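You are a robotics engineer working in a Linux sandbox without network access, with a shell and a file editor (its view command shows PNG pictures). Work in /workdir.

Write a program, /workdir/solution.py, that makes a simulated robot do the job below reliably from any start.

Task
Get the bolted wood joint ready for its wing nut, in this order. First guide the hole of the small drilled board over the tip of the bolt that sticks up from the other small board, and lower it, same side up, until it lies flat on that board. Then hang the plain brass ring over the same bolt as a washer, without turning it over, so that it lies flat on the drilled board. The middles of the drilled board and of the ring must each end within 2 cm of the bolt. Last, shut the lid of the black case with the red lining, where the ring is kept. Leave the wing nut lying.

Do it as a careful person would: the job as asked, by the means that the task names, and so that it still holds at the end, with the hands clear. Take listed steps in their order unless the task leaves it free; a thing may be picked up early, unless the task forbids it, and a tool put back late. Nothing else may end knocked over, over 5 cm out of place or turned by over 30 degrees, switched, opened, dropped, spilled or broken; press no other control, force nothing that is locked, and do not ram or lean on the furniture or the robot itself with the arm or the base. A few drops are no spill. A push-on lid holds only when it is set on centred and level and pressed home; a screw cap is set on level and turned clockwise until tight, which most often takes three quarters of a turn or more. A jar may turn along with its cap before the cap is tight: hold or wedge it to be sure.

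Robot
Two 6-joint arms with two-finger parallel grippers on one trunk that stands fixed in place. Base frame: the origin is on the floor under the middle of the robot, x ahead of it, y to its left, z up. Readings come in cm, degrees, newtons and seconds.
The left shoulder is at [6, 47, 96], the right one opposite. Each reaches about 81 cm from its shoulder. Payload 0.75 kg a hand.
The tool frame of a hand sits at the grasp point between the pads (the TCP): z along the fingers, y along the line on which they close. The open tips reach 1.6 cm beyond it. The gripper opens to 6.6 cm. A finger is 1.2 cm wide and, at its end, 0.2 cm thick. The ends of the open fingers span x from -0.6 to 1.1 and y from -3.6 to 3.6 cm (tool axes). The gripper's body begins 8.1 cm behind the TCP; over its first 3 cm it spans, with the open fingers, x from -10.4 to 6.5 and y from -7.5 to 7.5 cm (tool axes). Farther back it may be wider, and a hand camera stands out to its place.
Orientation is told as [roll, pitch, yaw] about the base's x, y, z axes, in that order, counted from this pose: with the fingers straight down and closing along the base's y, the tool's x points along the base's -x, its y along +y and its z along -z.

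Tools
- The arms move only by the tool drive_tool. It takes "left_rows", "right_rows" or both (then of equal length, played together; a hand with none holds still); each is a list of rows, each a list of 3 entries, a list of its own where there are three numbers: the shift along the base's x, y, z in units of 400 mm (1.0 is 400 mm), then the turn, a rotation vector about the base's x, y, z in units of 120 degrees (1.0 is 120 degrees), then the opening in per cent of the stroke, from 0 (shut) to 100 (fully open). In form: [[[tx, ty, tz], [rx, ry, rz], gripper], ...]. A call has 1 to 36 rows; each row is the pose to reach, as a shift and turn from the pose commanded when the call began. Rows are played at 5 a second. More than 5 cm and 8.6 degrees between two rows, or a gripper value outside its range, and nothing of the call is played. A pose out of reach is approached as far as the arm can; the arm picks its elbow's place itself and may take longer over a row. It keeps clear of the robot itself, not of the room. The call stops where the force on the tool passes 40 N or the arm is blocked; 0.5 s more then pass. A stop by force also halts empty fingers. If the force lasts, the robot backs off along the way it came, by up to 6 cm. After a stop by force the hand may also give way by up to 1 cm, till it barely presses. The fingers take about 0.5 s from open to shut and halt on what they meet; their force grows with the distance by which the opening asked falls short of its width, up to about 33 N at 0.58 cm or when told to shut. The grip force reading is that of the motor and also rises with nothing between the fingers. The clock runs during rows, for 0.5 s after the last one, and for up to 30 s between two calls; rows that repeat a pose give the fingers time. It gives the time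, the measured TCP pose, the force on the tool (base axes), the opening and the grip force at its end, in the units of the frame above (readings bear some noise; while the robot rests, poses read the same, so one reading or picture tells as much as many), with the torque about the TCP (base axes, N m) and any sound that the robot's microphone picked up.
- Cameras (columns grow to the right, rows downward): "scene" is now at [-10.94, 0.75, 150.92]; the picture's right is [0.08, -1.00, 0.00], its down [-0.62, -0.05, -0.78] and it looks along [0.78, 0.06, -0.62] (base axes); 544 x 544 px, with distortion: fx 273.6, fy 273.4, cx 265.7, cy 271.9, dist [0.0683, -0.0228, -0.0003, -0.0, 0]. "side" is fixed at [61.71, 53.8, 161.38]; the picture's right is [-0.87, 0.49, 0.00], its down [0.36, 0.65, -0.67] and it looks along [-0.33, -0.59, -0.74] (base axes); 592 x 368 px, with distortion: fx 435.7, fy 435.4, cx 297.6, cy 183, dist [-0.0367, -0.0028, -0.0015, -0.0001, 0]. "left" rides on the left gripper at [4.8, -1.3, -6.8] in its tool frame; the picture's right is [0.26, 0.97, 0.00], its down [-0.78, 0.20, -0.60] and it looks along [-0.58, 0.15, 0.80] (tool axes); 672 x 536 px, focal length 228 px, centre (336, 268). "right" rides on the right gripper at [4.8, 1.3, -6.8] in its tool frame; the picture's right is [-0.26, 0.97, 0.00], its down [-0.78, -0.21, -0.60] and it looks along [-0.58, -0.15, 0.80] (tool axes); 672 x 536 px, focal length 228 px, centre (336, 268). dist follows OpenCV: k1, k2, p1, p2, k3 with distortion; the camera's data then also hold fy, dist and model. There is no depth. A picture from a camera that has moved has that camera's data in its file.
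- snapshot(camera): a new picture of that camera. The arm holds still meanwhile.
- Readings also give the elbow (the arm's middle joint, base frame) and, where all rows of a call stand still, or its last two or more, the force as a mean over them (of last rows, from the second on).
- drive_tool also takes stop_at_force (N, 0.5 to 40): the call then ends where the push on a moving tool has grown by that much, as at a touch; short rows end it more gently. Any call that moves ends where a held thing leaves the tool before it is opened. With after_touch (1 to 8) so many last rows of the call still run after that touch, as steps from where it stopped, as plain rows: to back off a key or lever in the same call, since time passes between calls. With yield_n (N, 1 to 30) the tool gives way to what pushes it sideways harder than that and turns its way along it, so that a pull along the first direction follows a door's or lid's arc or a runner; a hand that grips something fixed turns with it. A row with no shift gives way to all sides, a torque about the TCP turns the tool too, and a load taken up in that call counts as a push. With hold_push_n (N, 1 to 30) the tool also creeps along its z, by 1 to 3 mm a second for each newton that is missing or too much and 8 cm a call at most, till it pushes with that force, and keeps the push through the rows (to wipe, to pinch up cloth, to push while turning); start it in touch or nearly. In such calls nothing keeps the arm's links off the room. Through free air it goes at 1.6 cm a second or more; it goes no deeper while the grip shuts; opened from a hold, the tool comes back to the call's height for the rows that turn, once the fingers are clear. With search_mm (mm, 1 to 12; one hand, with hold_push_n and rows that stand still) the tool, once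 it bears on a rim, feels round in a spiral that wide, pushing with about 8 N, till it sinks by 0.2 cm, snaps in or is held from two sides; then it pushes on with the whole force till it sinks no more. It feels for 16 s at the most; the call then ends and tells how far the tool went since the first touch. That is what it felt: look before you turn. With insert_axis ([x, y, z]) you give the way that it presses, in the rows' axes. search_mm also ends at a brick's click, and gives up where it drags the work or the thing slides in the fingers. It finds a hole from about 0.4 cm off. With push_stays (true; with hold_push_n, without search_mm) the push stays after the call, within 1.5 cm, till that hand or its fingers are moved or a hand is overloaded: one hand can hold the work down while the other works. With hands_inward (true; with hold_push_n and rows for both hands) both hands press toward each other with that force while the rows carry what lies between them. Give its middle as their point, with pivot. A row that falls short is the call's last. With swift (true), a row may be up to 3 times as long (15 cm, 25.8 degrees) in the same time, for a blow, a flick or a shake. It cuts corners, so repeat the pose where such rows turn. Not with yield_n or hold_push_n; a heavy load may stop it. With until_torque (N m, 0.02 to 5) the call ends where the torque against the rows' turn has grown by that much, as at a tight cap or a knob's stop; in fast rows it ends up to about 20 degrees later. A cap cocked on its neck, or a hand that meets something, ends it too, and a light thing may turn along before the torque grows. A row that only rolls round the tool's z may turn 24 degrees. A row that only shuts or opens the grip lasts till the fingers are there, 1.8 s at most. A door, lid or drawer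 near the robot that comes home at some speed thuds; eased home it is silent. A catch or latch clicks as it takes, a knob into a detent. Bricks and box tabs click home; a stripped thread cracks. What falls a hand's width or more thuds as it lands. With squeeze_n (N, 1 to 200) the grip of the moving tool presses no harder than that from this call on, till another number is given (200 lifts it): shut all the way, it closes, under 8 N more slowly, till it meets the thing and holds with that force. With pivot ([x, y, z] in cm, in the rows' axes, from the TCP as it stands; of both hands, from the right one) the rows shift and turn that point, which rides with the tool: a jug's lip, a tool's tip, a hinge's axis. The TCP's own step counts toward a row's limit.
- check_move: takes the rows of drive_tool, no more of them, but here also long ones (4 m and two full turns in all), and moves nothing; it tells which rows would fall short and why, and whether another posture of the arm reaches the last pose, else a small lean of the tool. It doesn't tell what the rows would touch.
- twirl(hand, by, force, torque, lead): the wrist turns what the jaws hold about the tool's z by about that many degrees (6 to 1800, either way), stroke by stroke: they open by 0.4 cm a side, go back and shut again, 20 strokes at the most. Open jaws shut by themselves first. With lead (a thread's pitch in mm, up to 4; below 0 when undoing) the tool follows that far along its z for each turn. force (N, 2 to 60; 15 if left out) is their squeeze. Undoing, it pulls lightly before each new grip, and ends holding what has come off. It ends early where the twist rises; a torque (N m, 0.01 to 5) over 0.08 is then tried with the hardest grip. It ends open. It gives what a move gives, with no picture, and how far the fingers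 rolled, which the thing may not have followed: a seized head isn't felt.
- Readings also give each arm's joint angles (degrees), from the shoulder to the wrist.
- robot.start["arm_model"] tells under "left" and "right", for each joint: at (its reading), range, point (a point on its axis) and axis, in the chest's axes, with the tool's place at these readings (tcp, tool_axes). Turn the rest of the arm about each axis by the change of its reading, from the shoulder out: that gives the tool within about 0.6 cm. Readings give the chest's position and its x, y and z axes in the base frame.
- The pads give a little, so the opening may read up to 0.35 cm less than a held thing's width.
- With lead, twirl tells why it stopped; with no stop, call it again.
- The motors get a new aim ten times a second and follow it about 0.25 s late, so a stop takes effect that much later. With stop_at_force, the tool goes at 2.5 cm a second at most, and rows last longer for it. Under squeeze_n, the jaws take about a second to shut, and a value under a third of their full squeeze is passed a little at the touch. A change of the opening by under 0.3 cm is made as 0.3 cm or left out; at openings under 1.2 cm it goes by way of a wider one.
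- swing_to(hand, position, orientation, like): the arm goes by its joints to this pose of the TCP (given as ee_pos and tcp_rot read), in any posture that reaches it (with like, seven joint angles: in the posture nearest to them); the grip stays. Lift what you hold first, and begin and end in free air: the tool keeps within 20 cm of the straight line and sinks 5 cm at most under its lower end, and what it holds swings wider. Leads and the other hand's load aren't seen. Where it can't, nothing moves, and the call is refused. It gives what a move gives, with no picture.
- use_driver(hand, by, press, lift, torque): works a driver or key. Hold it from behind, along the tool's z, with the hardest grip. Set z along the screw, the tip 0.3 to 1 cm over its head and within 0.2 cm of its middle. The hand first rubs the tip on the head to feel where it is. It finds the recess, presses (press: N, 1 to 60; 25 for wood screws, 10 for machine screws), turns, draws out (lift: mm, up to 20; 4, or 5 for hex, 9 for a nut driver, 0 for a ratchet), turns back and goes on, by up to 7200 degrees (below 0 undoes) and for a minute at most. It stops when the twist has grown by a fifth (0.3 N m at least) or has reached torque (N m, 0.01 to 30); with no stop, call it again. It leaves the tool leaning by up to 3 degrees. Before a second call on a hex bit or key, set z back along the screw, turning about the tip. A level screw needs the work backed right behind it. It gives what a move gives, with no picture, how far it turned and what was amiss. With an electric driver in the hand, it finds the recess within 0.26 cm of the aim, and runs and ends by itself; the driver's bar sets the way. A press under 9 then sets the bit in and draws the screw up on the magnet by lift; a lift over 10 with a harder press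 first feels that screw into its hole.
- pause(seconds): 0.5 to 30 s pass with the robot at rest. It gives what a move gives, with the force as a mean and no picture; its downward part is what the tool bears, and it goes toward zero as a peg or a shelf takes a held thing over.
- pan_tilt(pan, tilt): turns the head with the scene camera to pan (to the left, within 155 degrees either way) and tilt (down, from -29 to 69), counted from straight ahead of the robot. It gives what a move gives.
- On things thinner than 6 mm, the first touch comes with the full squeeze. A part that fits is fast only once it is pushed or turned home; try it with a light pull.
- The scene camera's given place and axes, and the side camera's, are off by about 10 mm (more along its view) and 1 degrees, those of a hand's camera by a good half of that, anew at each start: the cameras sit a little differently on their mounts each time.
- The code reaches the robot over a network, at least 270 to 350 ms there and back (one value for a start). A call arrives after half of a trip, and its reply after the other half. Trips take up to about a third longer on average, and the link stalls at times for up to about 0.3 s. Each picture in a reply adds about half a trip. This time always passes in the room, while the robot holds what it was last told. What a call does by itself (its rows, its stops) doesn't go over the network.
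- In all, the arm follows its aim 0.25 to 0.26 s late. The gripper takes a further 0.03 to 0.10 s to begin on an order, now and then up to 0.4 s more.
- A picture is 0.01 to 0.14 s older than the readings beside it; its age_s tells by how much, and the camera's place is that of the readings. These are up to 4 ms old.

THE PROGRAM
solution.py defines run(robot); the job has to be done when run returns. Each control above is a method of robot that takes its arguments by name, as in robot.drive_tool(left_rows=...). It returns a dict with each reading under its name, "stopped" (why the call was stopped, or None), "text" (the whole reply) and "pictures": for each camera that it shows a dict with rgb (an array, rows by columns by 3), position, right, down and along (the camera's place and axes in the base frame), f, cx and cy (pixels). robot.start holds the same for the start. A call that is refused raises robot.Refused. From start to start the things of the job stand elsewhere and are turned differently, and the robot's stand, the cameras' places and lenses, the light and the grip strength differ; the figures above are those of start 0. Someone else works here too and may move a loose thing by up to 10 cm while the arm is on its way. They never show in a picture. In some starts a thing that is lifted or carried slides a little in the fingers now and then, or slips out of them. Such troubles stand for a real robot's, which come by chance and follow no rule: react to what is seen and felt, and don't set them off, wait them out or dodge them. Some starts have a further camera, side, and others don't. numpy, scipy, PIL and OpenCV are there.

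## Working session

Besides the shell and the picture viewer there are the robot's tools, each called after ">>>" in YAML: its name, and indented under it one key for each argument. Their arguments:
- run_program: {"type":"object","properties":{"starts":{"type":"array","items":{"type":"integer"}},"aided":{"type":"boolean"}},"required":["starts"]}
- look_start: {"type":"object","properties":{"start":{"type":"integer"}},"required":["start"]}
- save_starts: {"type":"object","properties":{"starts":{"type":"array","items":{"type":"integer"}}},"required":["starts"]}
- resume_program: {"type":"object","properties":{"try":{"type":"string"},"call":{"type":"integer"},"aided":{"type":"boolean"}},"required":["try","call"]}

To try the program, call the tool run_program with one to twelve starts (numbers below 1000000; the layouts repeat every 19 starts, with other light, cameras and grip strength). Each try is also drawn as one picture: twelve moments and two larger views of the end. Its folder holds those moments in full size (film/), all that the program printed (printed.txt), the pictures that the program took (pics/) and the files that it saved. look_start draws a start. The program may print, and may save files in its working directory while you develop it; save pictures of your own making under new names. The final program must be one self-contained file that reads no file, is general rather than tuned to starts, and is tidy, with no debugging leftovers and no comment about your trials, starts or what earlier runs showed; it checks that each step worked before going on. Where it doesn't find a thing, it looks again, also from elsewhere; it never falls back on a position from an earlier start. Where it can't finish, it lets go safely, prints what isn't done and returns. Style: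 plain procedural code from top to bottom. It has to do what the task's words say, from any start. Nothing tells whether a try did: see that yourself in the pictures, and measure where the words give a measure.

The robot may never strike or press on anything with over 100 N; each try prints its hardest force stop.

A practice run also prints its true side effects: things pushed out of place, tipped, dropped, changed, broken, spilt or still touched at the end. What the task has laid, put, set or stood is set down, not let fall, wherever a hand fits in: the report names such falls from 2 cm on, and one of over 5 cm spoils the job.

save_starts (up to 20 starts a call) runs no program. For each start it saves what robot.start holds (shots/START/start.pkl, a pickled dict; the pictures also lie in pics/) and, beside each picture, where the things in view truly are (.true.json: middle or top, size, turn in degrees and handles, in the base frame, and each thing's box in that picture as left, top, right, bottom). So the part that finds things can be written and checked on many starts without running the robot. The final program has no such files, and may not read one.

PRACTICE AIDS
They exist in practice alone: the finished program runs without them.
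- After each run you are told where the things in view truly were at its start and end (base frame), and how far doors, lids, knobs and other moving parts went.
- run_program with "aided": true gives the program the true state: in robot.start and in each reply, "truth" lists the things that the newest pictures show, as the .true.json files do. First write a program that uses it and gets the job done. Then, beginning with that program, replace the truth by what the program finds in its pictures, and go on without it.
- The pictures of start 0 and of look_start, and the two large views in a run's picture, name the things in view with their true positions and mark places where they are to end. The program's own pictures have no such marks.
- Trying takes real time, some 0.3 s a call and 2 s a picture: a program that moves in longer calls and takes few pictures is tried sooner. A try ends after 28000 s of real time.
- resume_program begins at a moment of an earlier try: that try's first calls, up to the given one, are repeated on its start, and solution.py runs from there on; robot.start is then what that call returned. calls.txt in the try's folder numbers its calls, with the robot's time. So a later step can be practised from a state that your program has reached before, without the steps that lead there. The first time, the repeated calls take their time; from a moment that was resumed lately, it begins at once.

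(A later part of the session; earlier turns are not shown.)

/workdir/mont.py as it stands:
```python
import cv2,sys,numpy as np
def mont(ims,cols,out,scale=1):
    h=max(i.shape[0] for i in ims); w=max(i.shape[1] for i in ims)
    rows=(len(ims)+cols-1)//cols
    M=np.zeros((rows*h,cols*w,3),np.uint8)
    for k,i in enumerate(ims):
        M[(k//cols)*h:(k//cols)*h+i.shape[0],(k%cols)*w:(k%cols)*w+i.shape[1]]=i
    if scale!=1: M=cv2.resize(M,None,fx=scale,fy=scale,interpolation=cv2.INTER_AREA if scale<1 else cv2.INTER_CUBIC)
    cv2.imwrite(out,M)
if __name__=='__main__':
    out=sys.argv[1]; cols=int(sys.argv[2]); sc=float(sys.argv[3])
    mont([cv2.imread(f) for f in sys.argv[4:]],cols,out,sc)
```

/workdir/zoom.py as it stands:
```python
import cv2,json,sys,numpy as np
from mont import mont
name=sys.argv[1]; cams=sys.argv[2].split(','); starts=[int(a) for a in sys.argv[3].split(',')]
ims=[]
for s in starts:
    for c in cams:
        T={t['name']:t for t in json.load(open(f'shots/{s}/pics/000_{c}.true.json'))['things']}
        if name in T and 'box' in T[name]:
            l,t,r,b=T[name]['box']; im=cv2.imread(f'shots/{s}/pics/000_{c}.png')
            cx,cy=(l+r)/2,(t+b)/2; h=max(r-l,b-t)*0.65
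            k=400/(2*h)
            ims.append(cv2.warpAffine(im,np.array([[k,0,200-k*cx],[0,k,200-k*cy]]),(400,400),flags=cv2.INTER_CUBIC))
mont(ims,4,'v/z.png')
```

View /workdir/v/z.png

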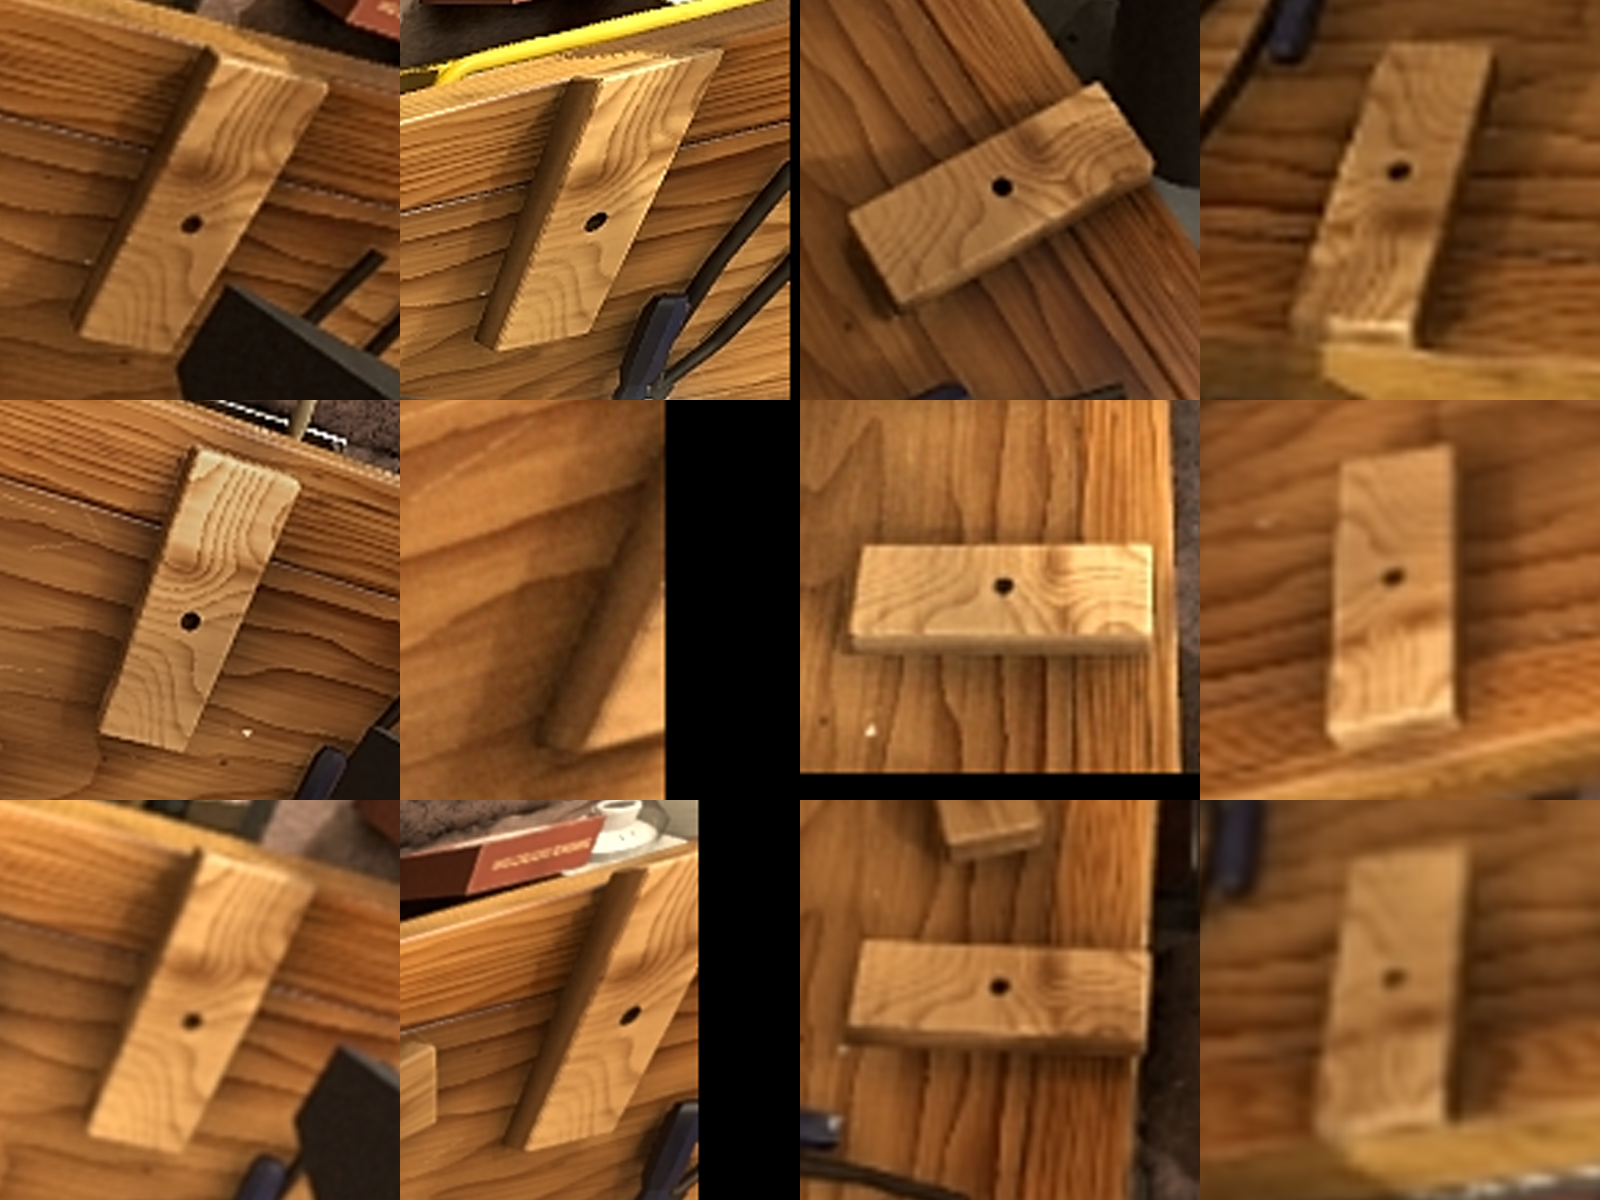

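```bash
cd /workdir; python3 zoom.py "board with bolt" left,right,side,scene 0,5,12; cp v/z.png v/z1.png;  python3 zoom.py "buffing pad" left,right,side,scene 0,5,12; cp v/z.png v/z2.png
```

```text
(no output)
```

View /workdir/v/z1.png

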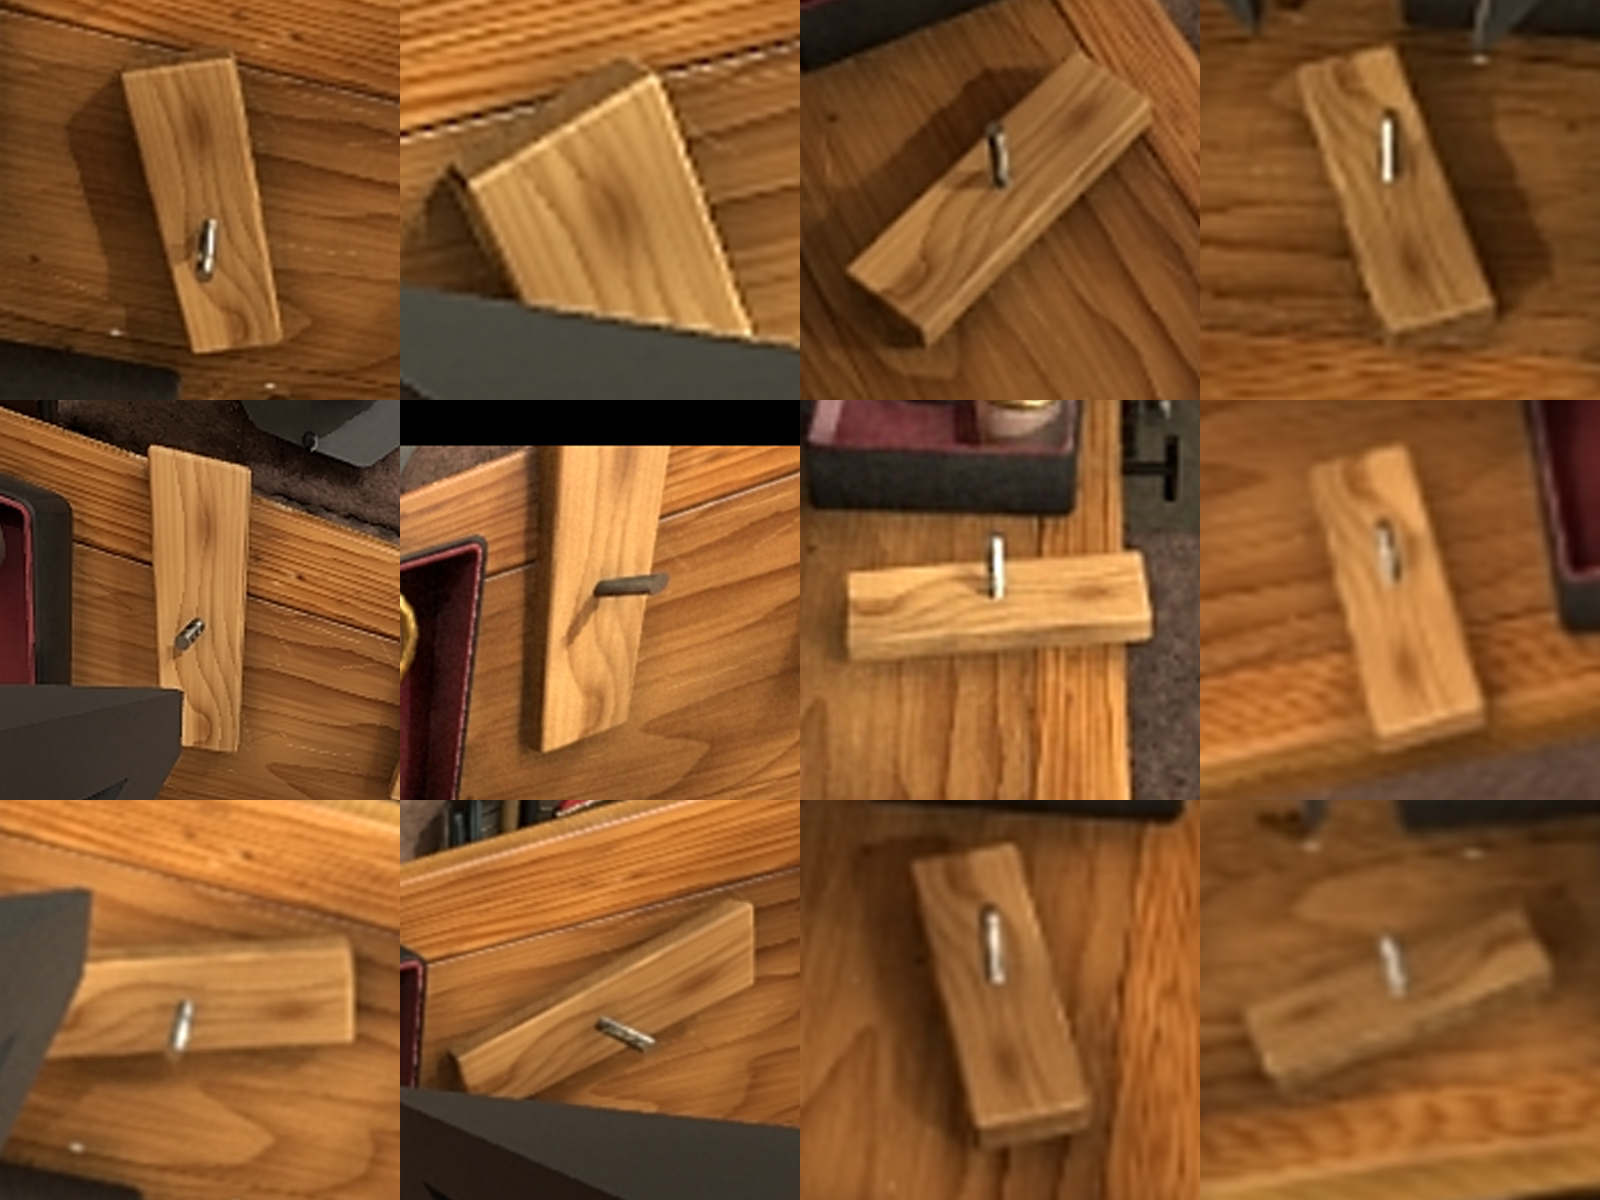

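View /workdir/v/z2.png

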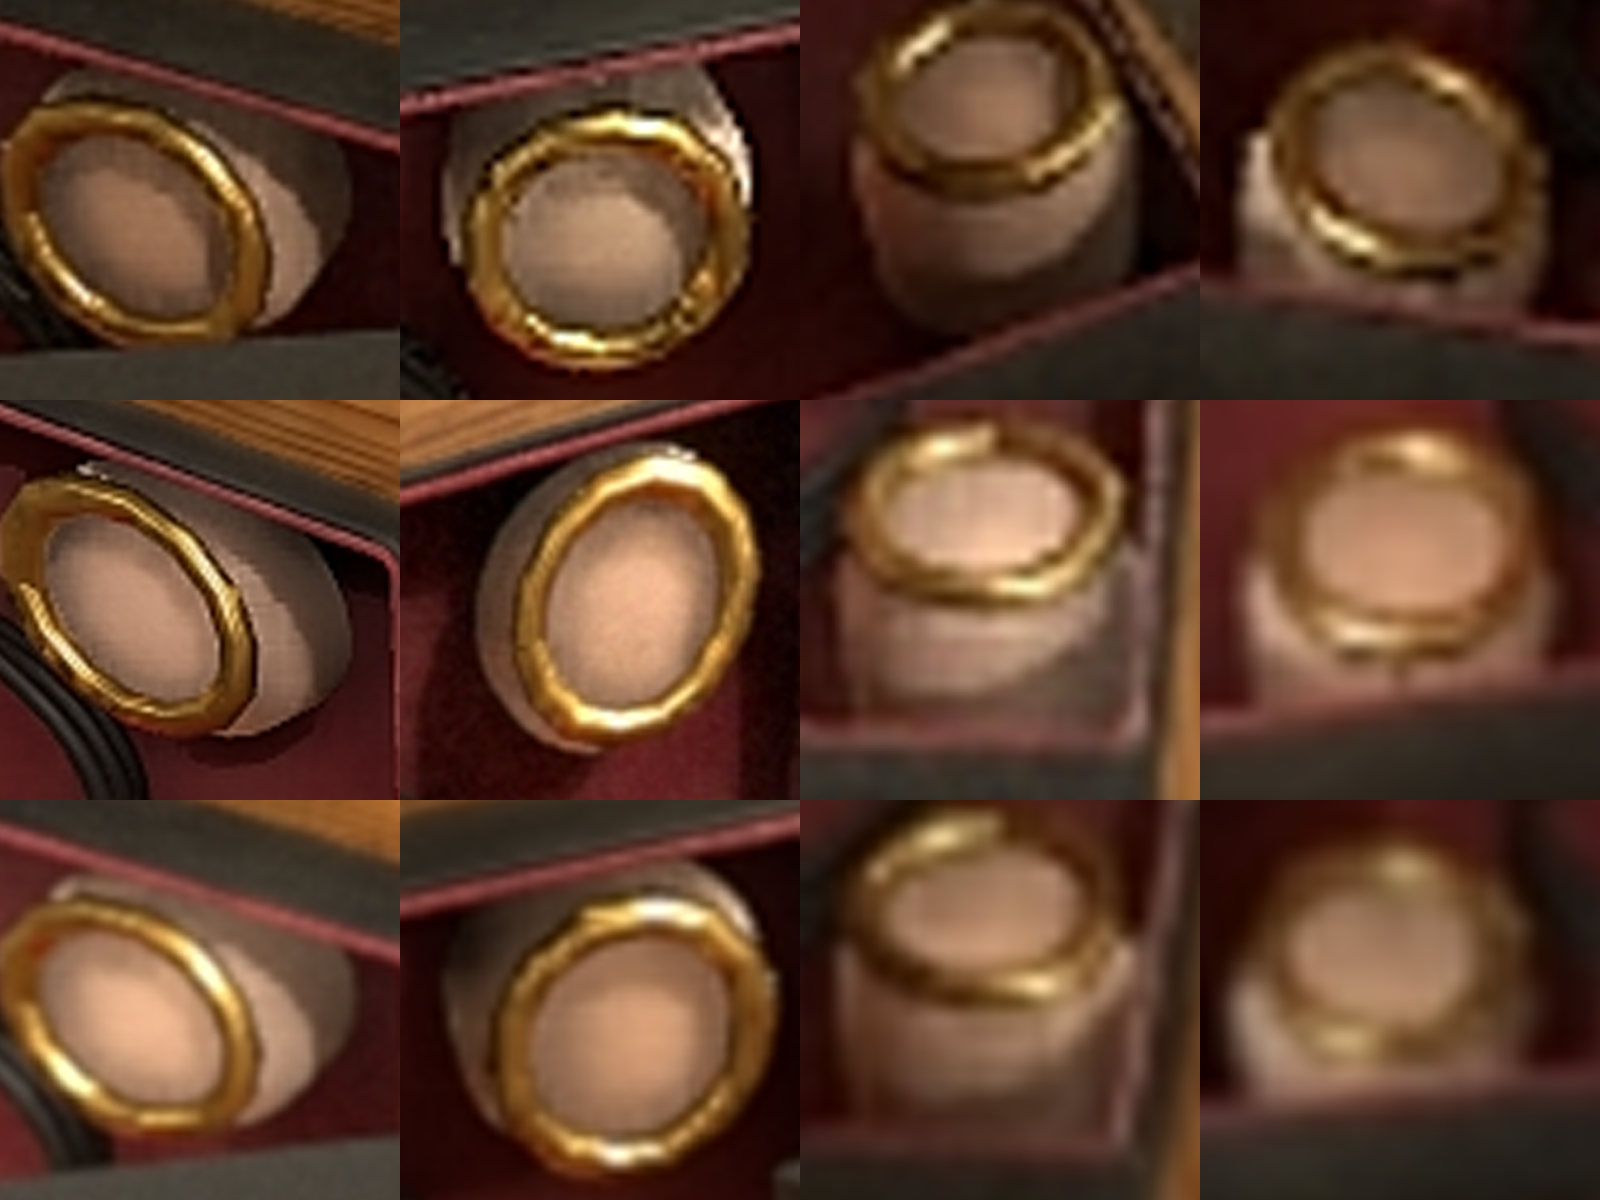

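```bash
cd /workdir; python3 mont.py v/b.png 3 1.1 shots/{1,2,3,5,7,8,9,12,17}/pics/000_side.png
```

```text
(no output)
```

View /workdir/v/b.png

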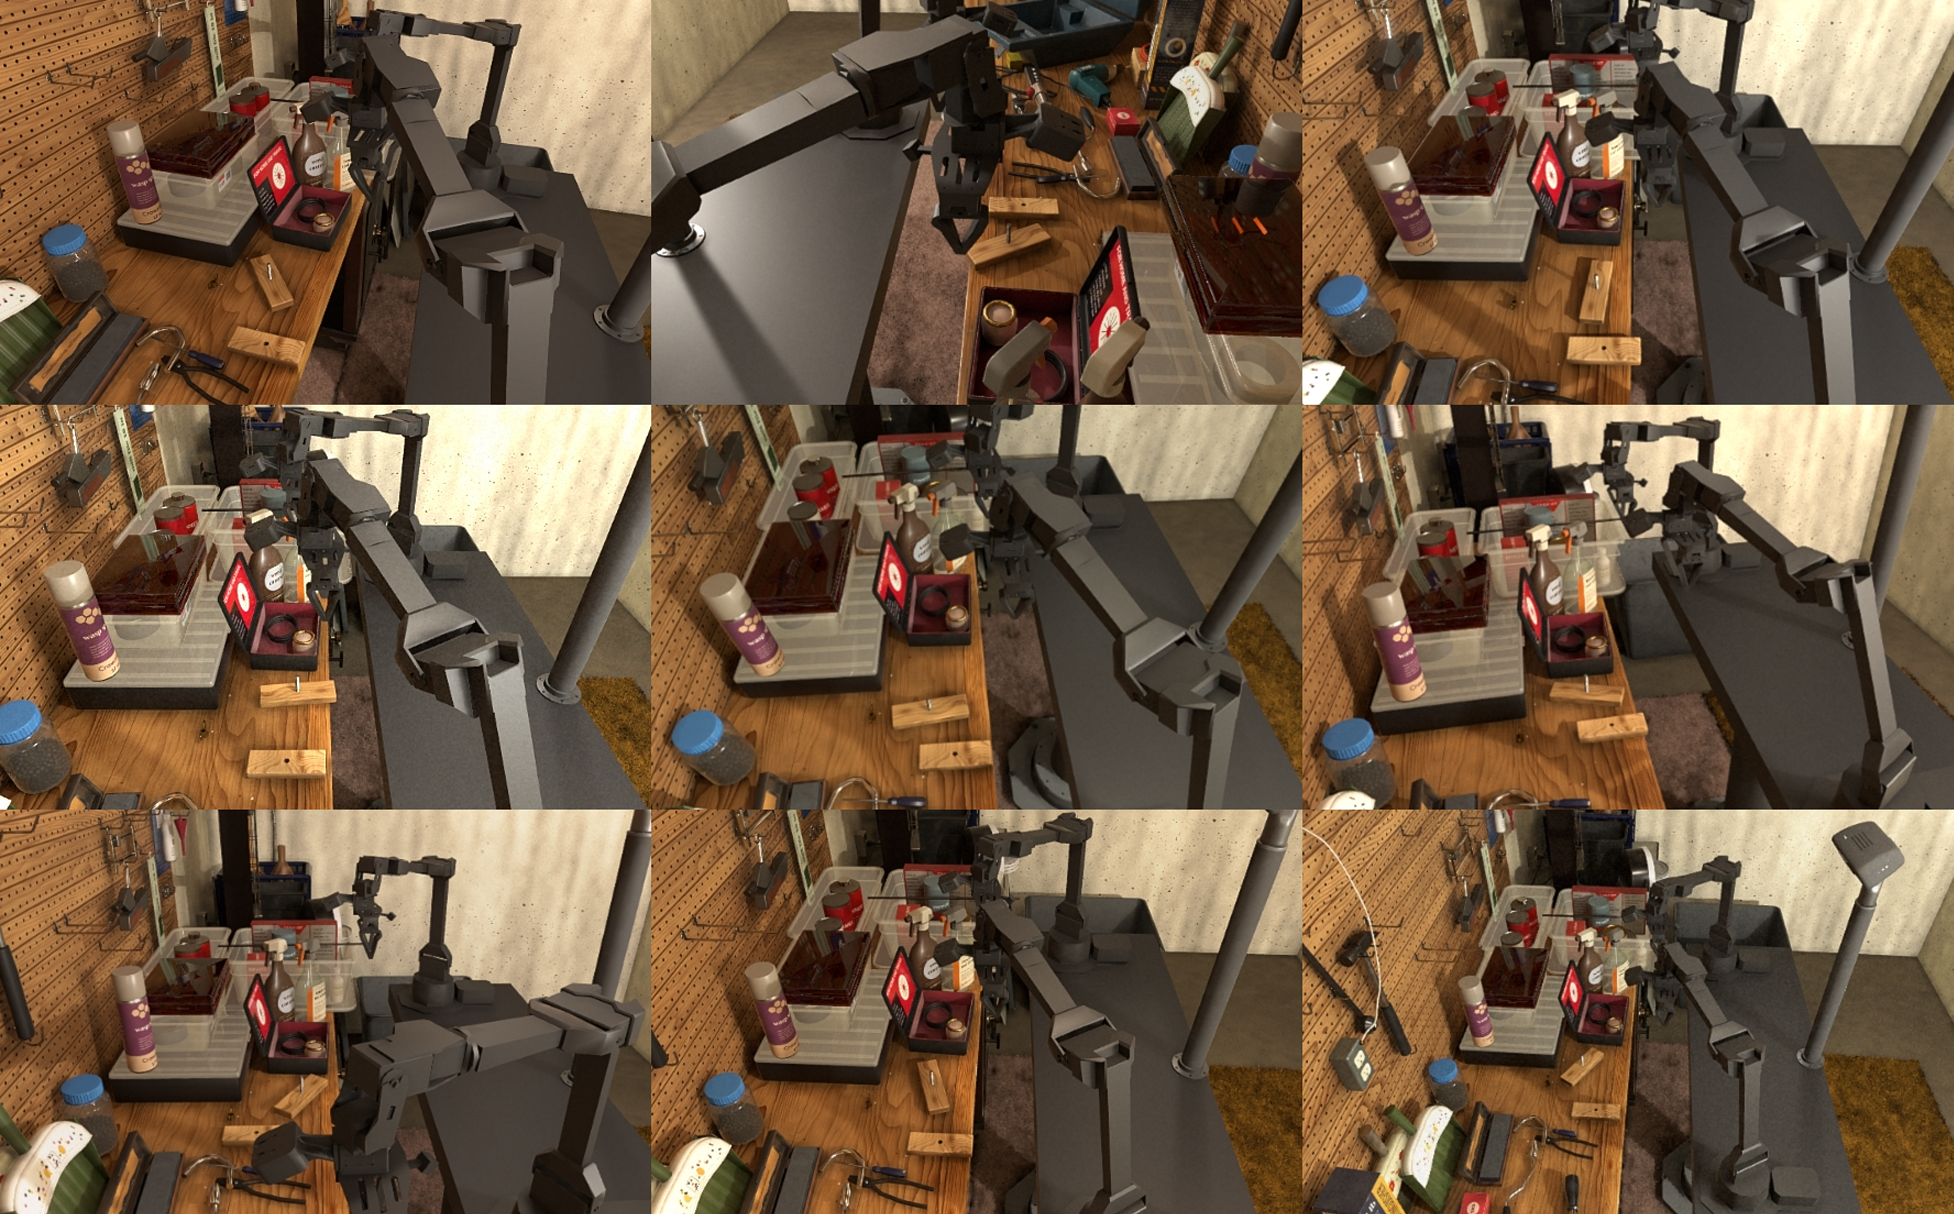

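```bash
cd /workdir; mkdir -p dev; cat > dev/lib0.py <<'E'
import pickle
import numpy as np
import cv2
from scipy.spatial.transform import Rotation as Rot

DOWN = np.diag([-1.0, 1.0, -1.0])
LOG = []
class S: pass

def keep(r, tag):
    S.r = r
    e = {k: v for k, v in r.items() if k != 'pictures'}
    e['tag'] = tag
    e['pics'] = list(r.get('pictures') or {})
    LOG.append(e)
    return r

def pose(hand):
    r = S.r
    return np.array(r[hand + '_ee_pos'], float), Rot.from_euler('xyz', r[hand + '_tcp_rot'], degrees=True).as_matrix() @ DOWN

def attitude(h, tilt, spin=0):
    return Rot.from_euler('ZY', [h, -tilt], degrees=True).as_matrix() @ DOWN @ Rot.from_euler('z', spin, degrees=True).as_matrix()

def move(hand, p=None, R=None, grip=None, step=3.0, hold=0, **kw):
    p0, R0 = pose(hand)
    d = np.zeros(3) if p is None else np.array(p, float) - p0
    w = np.zeros(3) if R is None else Rot.from_matrix(R @ R0.T).as_rotvec(degrees=True)
    return shift(hand, d, w, grip, step, hold, **kw)

def shift(hand, d, w=(0, 0, 0), grip=None, step=3.0, hold=0, **kw):
    d = np.array(d, float); w = np.array(w, float)
    if grip is not None: S.grip[hand] = grip
    n = int(max(1, np.ceil(np.linalg.norm(d) / step), np.ceil(np.linalg.norm(w) / 8)))
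    rows = [[list(d * min(1, k / n) / 40), list(w * min(1, k / n) / 120), S.grip[hand]] for k in range(1, n + 1 + hold)]
    r = keep(S.robot.drive_tool(**{hand + '_rows': rows}, **kw), 'move')
    print('mv', hand, np.round(d, 2), np.round(w, 1), '->', r[hand + '_ee_pos'], r[hand + '_tcp_rot'], r[hand + '_joint angles'], 'F', r[hand + '_wrist_force'], 'op', r[hand+'_opening'], r['stopped'], list(r.get('pictures') or {}))
    return r

PICS = []
def snap(cam, tag=''):
    r = S.robot.snapshot(camera=cam)
    p = dict(r['pictures'][cam]); p['cam'] = cam; p['tag'] = tag
    p['read'] = {k: v for k, v in r.items() if k != 'pictures'}
    p['last'] = {k: v for k, v in S.r.items() if k != 'pictures'}
    PICS.append(p)
    return p

def begin(robot):
    S.robot = robot; S.r = robot.start; S.grip = {'left': 100, 'right': 100}
    del LOG[:], PICS[:]

def dump():
    pickle.dump(dict(log=LOG, pics=PICS, start={k: v for k, v in S.robot.start.items() if k != 'pictures'}), open('data.pkl', 'wb'))
E
cat > dev/exp1.py <<'E'

def run(robot):
    begin(robot)
    try:
        T = {t['name']: t for t in robot.start['truth']}
        bolt = np.array(T['board with bolt']['centre']); hole = np.array(T['drilled board']['centre'])
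        r = move('right', [22, -30, 116], attitude(0, 0))
        print(r['text'])
        print(list(r))
        move('left', [30, 14, 112], attitude(0, 0))
        snap('left', 'nat')
        print(PICS[-1]['read'])
        move('left', None, attitude(0, 0, 90))
        move('left', None, attitude(0, 0, 180))
        snap('left', 'flip0')
        R = attitude(0, 30, 180)
        mid = (bolt + hole) / 2
        for p in ([mid[0] - 8, mid[1], 104], [mid[0] - 8, mid[1] + 6, 104], [mid[0] - 2, mid[1], 98], [hole[0], hole[1], 93], [hole[0] - 1, hole[1], 87], [hole[0], hole[1], 93]):
            move('left', p, R); move('left', p, R)
            snap('left', 'a')
        snap('side'); snap('scene')
        for h in (0, -25):
            R = attitude(h, 30, 180)
            for p in ([bolt[0] - 5, bolt[1] + 5, 95], [bolt[0] - 1, bolt[1], 90]):
                move('left', p, R); move('left', p, R)
                snap('left', 'b')
        snap('side')
        for d in [(.1, 0, 0)] * 4 + [(-.1, 0, 0)] * 6 + [(0, .1, 0)] * 4 + [(0, -.1, 0)] * 6 + [(0, 0, .2)] * 4 + [(0, 0, -.2)] * 4:
            shift('left', d)
            snap('left', 'small')
        print(robot.check_move(left_rows=[[[0.3, -0.3, 0], [0, 0, 0], 100]]))
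    finally:
        dump()
E
cat dev/lib0.py dev/exp1.py > solution.py
```

```text
(no output)
```

>>> run_program:
  starts: [1]
  aided: true

```text
start 1: the program ran to its end; ended at 89 s after 96 calls; force stops 0; side effects: none; picture: runs/002_start1/film.png
truly, at the start (base frame, cm): drilled board middle [44.2, 20.6, 80.9], turned -90.0 degrees; board with bolt middle [49.9, 4.2, 83.1], turned -50.0 degrees; brass ring middle [42.9, -15.3, 85.4], turned -90.0 degrees; red-lined case lid middle [57.7, -20.4, 92.2], turned to 104.0 degrees (shut 0.0, open 104.0); cleaner spray trigger middle [46.7, -35.1, 102.6], turned to -0.0 degrees (shut 0.0, open 22.0); weed control spray trigger middle [55.9, -34.5, 102.6], turned to -0.0 degrees (shut 0.0, open 22.0); cleaner spray bottle middle [44.3, -37.8, 93.5], turned -132.0 degrees; buffing pad middle [42.9, -15.3, 82.9], turned -90.0 degrees; weed control spray bottle middle [53.5, -37.2, 93.5], turned -132.0 degrees; red-lined case middle [47.0, -19.8, 82.5], turned -93.0 degrees; coiled black cable middle [48.8, -23.4, 81.6]; glue bottle cap middle [35.8, -53.3, 91.1], turned -150.0 degrees; glue bottle middle [35.8, -53.3, 86.2], turned -150.0 degrees; putty tin middle [46.3, -58.5, 90.8], turned -150.0 degrees; smoked plastic case lid middle [74.9, -17.1, 104.3], turned to -0.0 degrees (shut 0.0, open 100.0); steel rod middle [50.3, -61.2, 97.2], turned 2.0 degrees
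truly, at the end (base frame, cm): drilled board middle [44.2, 20.6, 80.9], turned -90.0 degrees; board with bolt middle [53.3, 9.2, 83.1], turned -50.0 degrees; brass ring middle [42.9, -15.3, 85.4], turned -90.0 degrees; red-lined case lid middle [57.7, -20.4, 92.2], turned to 104.0 degrees (shut 0.0, open 104.0); wing nut middle [62.0, 8.0, 81.0], turned -90.0 degrees; buffing pad middle [42.9, -15.3, 82.9], turned -90.0 degrees; small screwdriver middle [57.7, 26.2, 82.0], turned -2.0 degrees; red-lined case middle [47.0, -19.8, 82.5], turned -93.0 degrees; bent chrome tube middle [62.6, 25.3, 81.1], turned -106.0 degrees; pliers handle middle [53.7, 28.6, 80.4], turned to 0.0 degrees (shut 0.0, open 30.0); pliers middle [53.5, 30.5, 80.4], turned -12.0 degrees; coiled black cable middle [48.8, -23.4, 81.6]; cleaner spray trigger middle [46.7, -35.1, 102.6], turned to -0.0 degrees (shut 0.0, open 22.0); parts organiser lid middle [75.3, -16.8, 87.8], turned to -0.0 degrees (shut 0.0, open 92.0); parts organiser middle [75.3, -16.8, 83.4], turned -90.0 degrees; smoked plastic case middle [75.0, -17.1, 101.0], turned -90.0 degrees
truly, parts that move: red-lined case lid turns from 0 (shut) to 104 (open) degrees: 104 at the start, 104 to 104 on the way, 104 at the end; cleaner spray trigger turns from 0 (shut) to 22 (open) degrees: -0 at the start, -0 to -0 on the way, -0 at the end; weed control spray trigger turns from 0 (shut) to 22 (open) degrees: -0 at the start, -0 to -0 on the way, -0 at the end; smoked plastic case lid turns from 0 (shut) to 100 (open) degrees: -0 at the start, -0 to -0 on the way, -0 at the end; pliers handle turns from 0 (shut) to 30 (open) degrees: 0 at the start, 0 to 0 on the way, 0 at the end; oilstone box lid turns from 0 (shut) to 108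 (open) degrees: 108 at the start, 108 to 108 on the way, 108 at the end; parts organiser lid turns from 0 (shut) to 92 (open) degrees: -0 at the start, -0 to -0 on the way, -0 at the end
st pose from here)', 'truth': [{'name': 'drilled board', 'centre': [44.2, 20.6, 80.9], 'size': [5.0, 14.0, 1.9], 'yaw': -90.0, 'tilt': 0, 'foot_top_z': [80.0, 81.9]}, {'name': 'board with bolt', 'centre': [53.3, 9.2, 83.1], 'size': [16.0, 5.0, 6.2], 'yaw': -50.0, 'tilt': 0, 'foot_top_z': [80.0, 86.2]}, {'name': 'brass ring', 'centre': [42.9, -15.3, 85.4], 'size': [5.5, 5.6, 1.1], 'yaw': -90.0, 'tilt': 0, 'foot_top_z': [84.9, 86.0]}, {'name': 'red-lined case lid', 'centre': [57.7, -20.4, 92.2], 'handles': [[58.9, -20.4, 100.1]], 'moves': 'turns', 'axis': [0.05, 1.0, 0.0], 'pivot': [54.7, -20.2, 85.0], 'now': 104.0, 'shut_open': [0.0, 104.0]}, {'name': 'wing nut', 'centre': [62.0, 8.0, 81.0], 'size': [4.1, 1.7, 2.1], 'yaw': -90.0, 'tilt': 0, 'foot_top_z': [80.0, 82.1]}, {'name': 'buffing pad', 'centre': [42.9, -15.3, 82.9], 'size': [5.6, 5.6, 5.0], 'yaw': -90.0, 'tilt': 0, 'foot_top_z': [80.4, 85.4]}, {'name': 'small screwdriver', 'centre': [57.7, 26.2, 82.0], 'size': [15.0, 1.8, 1.8], 'yaw': -2.0, 'tilt': 152, 'foot_top_z': [79.6, 84.3]}, {'name': 'red-lined case', 'centre': [47.0, -19.8, 82.5], 'size': [20.4, 15.4, 5.0], 'yaw': -93.0, 'tilt': 0, 'foot_top_z': [80.0, 85.0]}, {'name': 'bent chrome tube', 'centre': [62.6, 25.3, 81.1], 'size': [9.1, 11.8, 1.8], 'yaw': -106.0, 'tilt': 7, 'foot_top_z': [79.4, 82.9]}, {'name': 'pliers handle', 'centre': [53.7, 28.6, 80.4], 'moves': 'turns', 'axis': [0.0, 0.0, 1.0], 'pivot': [58.2, 28.7, 80.4], 'now': 0.0, 'shut_open': [0.0, 30.0]}, {'name': 'pliers', 'centre': [53.5, 30.5, 80.4], 'size': [18.0, 3.9, 1.2], 'yaw': -12.0, 'tilt': 0, 'foot_top_z':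 [79.9, 81.0]}, {'name': 'coiled black cable', 'centre': [48.8, -23.4, 81.6], 'corners': [[52.5, -22.5, 82.2], [48.2, -19.1, 81.4], [45.1, -24.9, 82.4], [48.7, -28.0, 80.7]], 'top_z': 82.8}, {'name': 'cleaner spray trigger', 'centre': [46.7, -35.1, 102.6], 'moves': 'turns', 'axis': [-0.74, 0.67, 0.0], 'pivot': [46.3, -35.6, 104.8], 'now': -0.0, 'shut_open': [0.0, 22.0]}, {'name': 'parts organiser lid', 'centre': [75.3, -16.8, 87.8], 'handles': [[60.0, -16.8, 87.2]], 'moves': 'turns', 'axis': [0.0, 1.0, 0.0], 'pivot': [90.3, -16.8, 86.8], 'now': -0.0, 'shut_open': [0.0, 92.0]}, {'name': 'parts organiser', 'centre': [75.3, -16.8, 83.4], 'size': [37.5, 30.0, 6.8], 'yaw': -90.0, 'tilt': 0, 'foot_top_z': [80.0, 86.8]}, {'name': 'smoked plastic case', 'centre': [75.0, -17.1, 101.0], 'size': [24.5, 18.0, 3.0], 'yaw': -90.0, 'tilt': 0, 'foot_top_z': [99.5, 102.5]}], 'pictures': {}}
```

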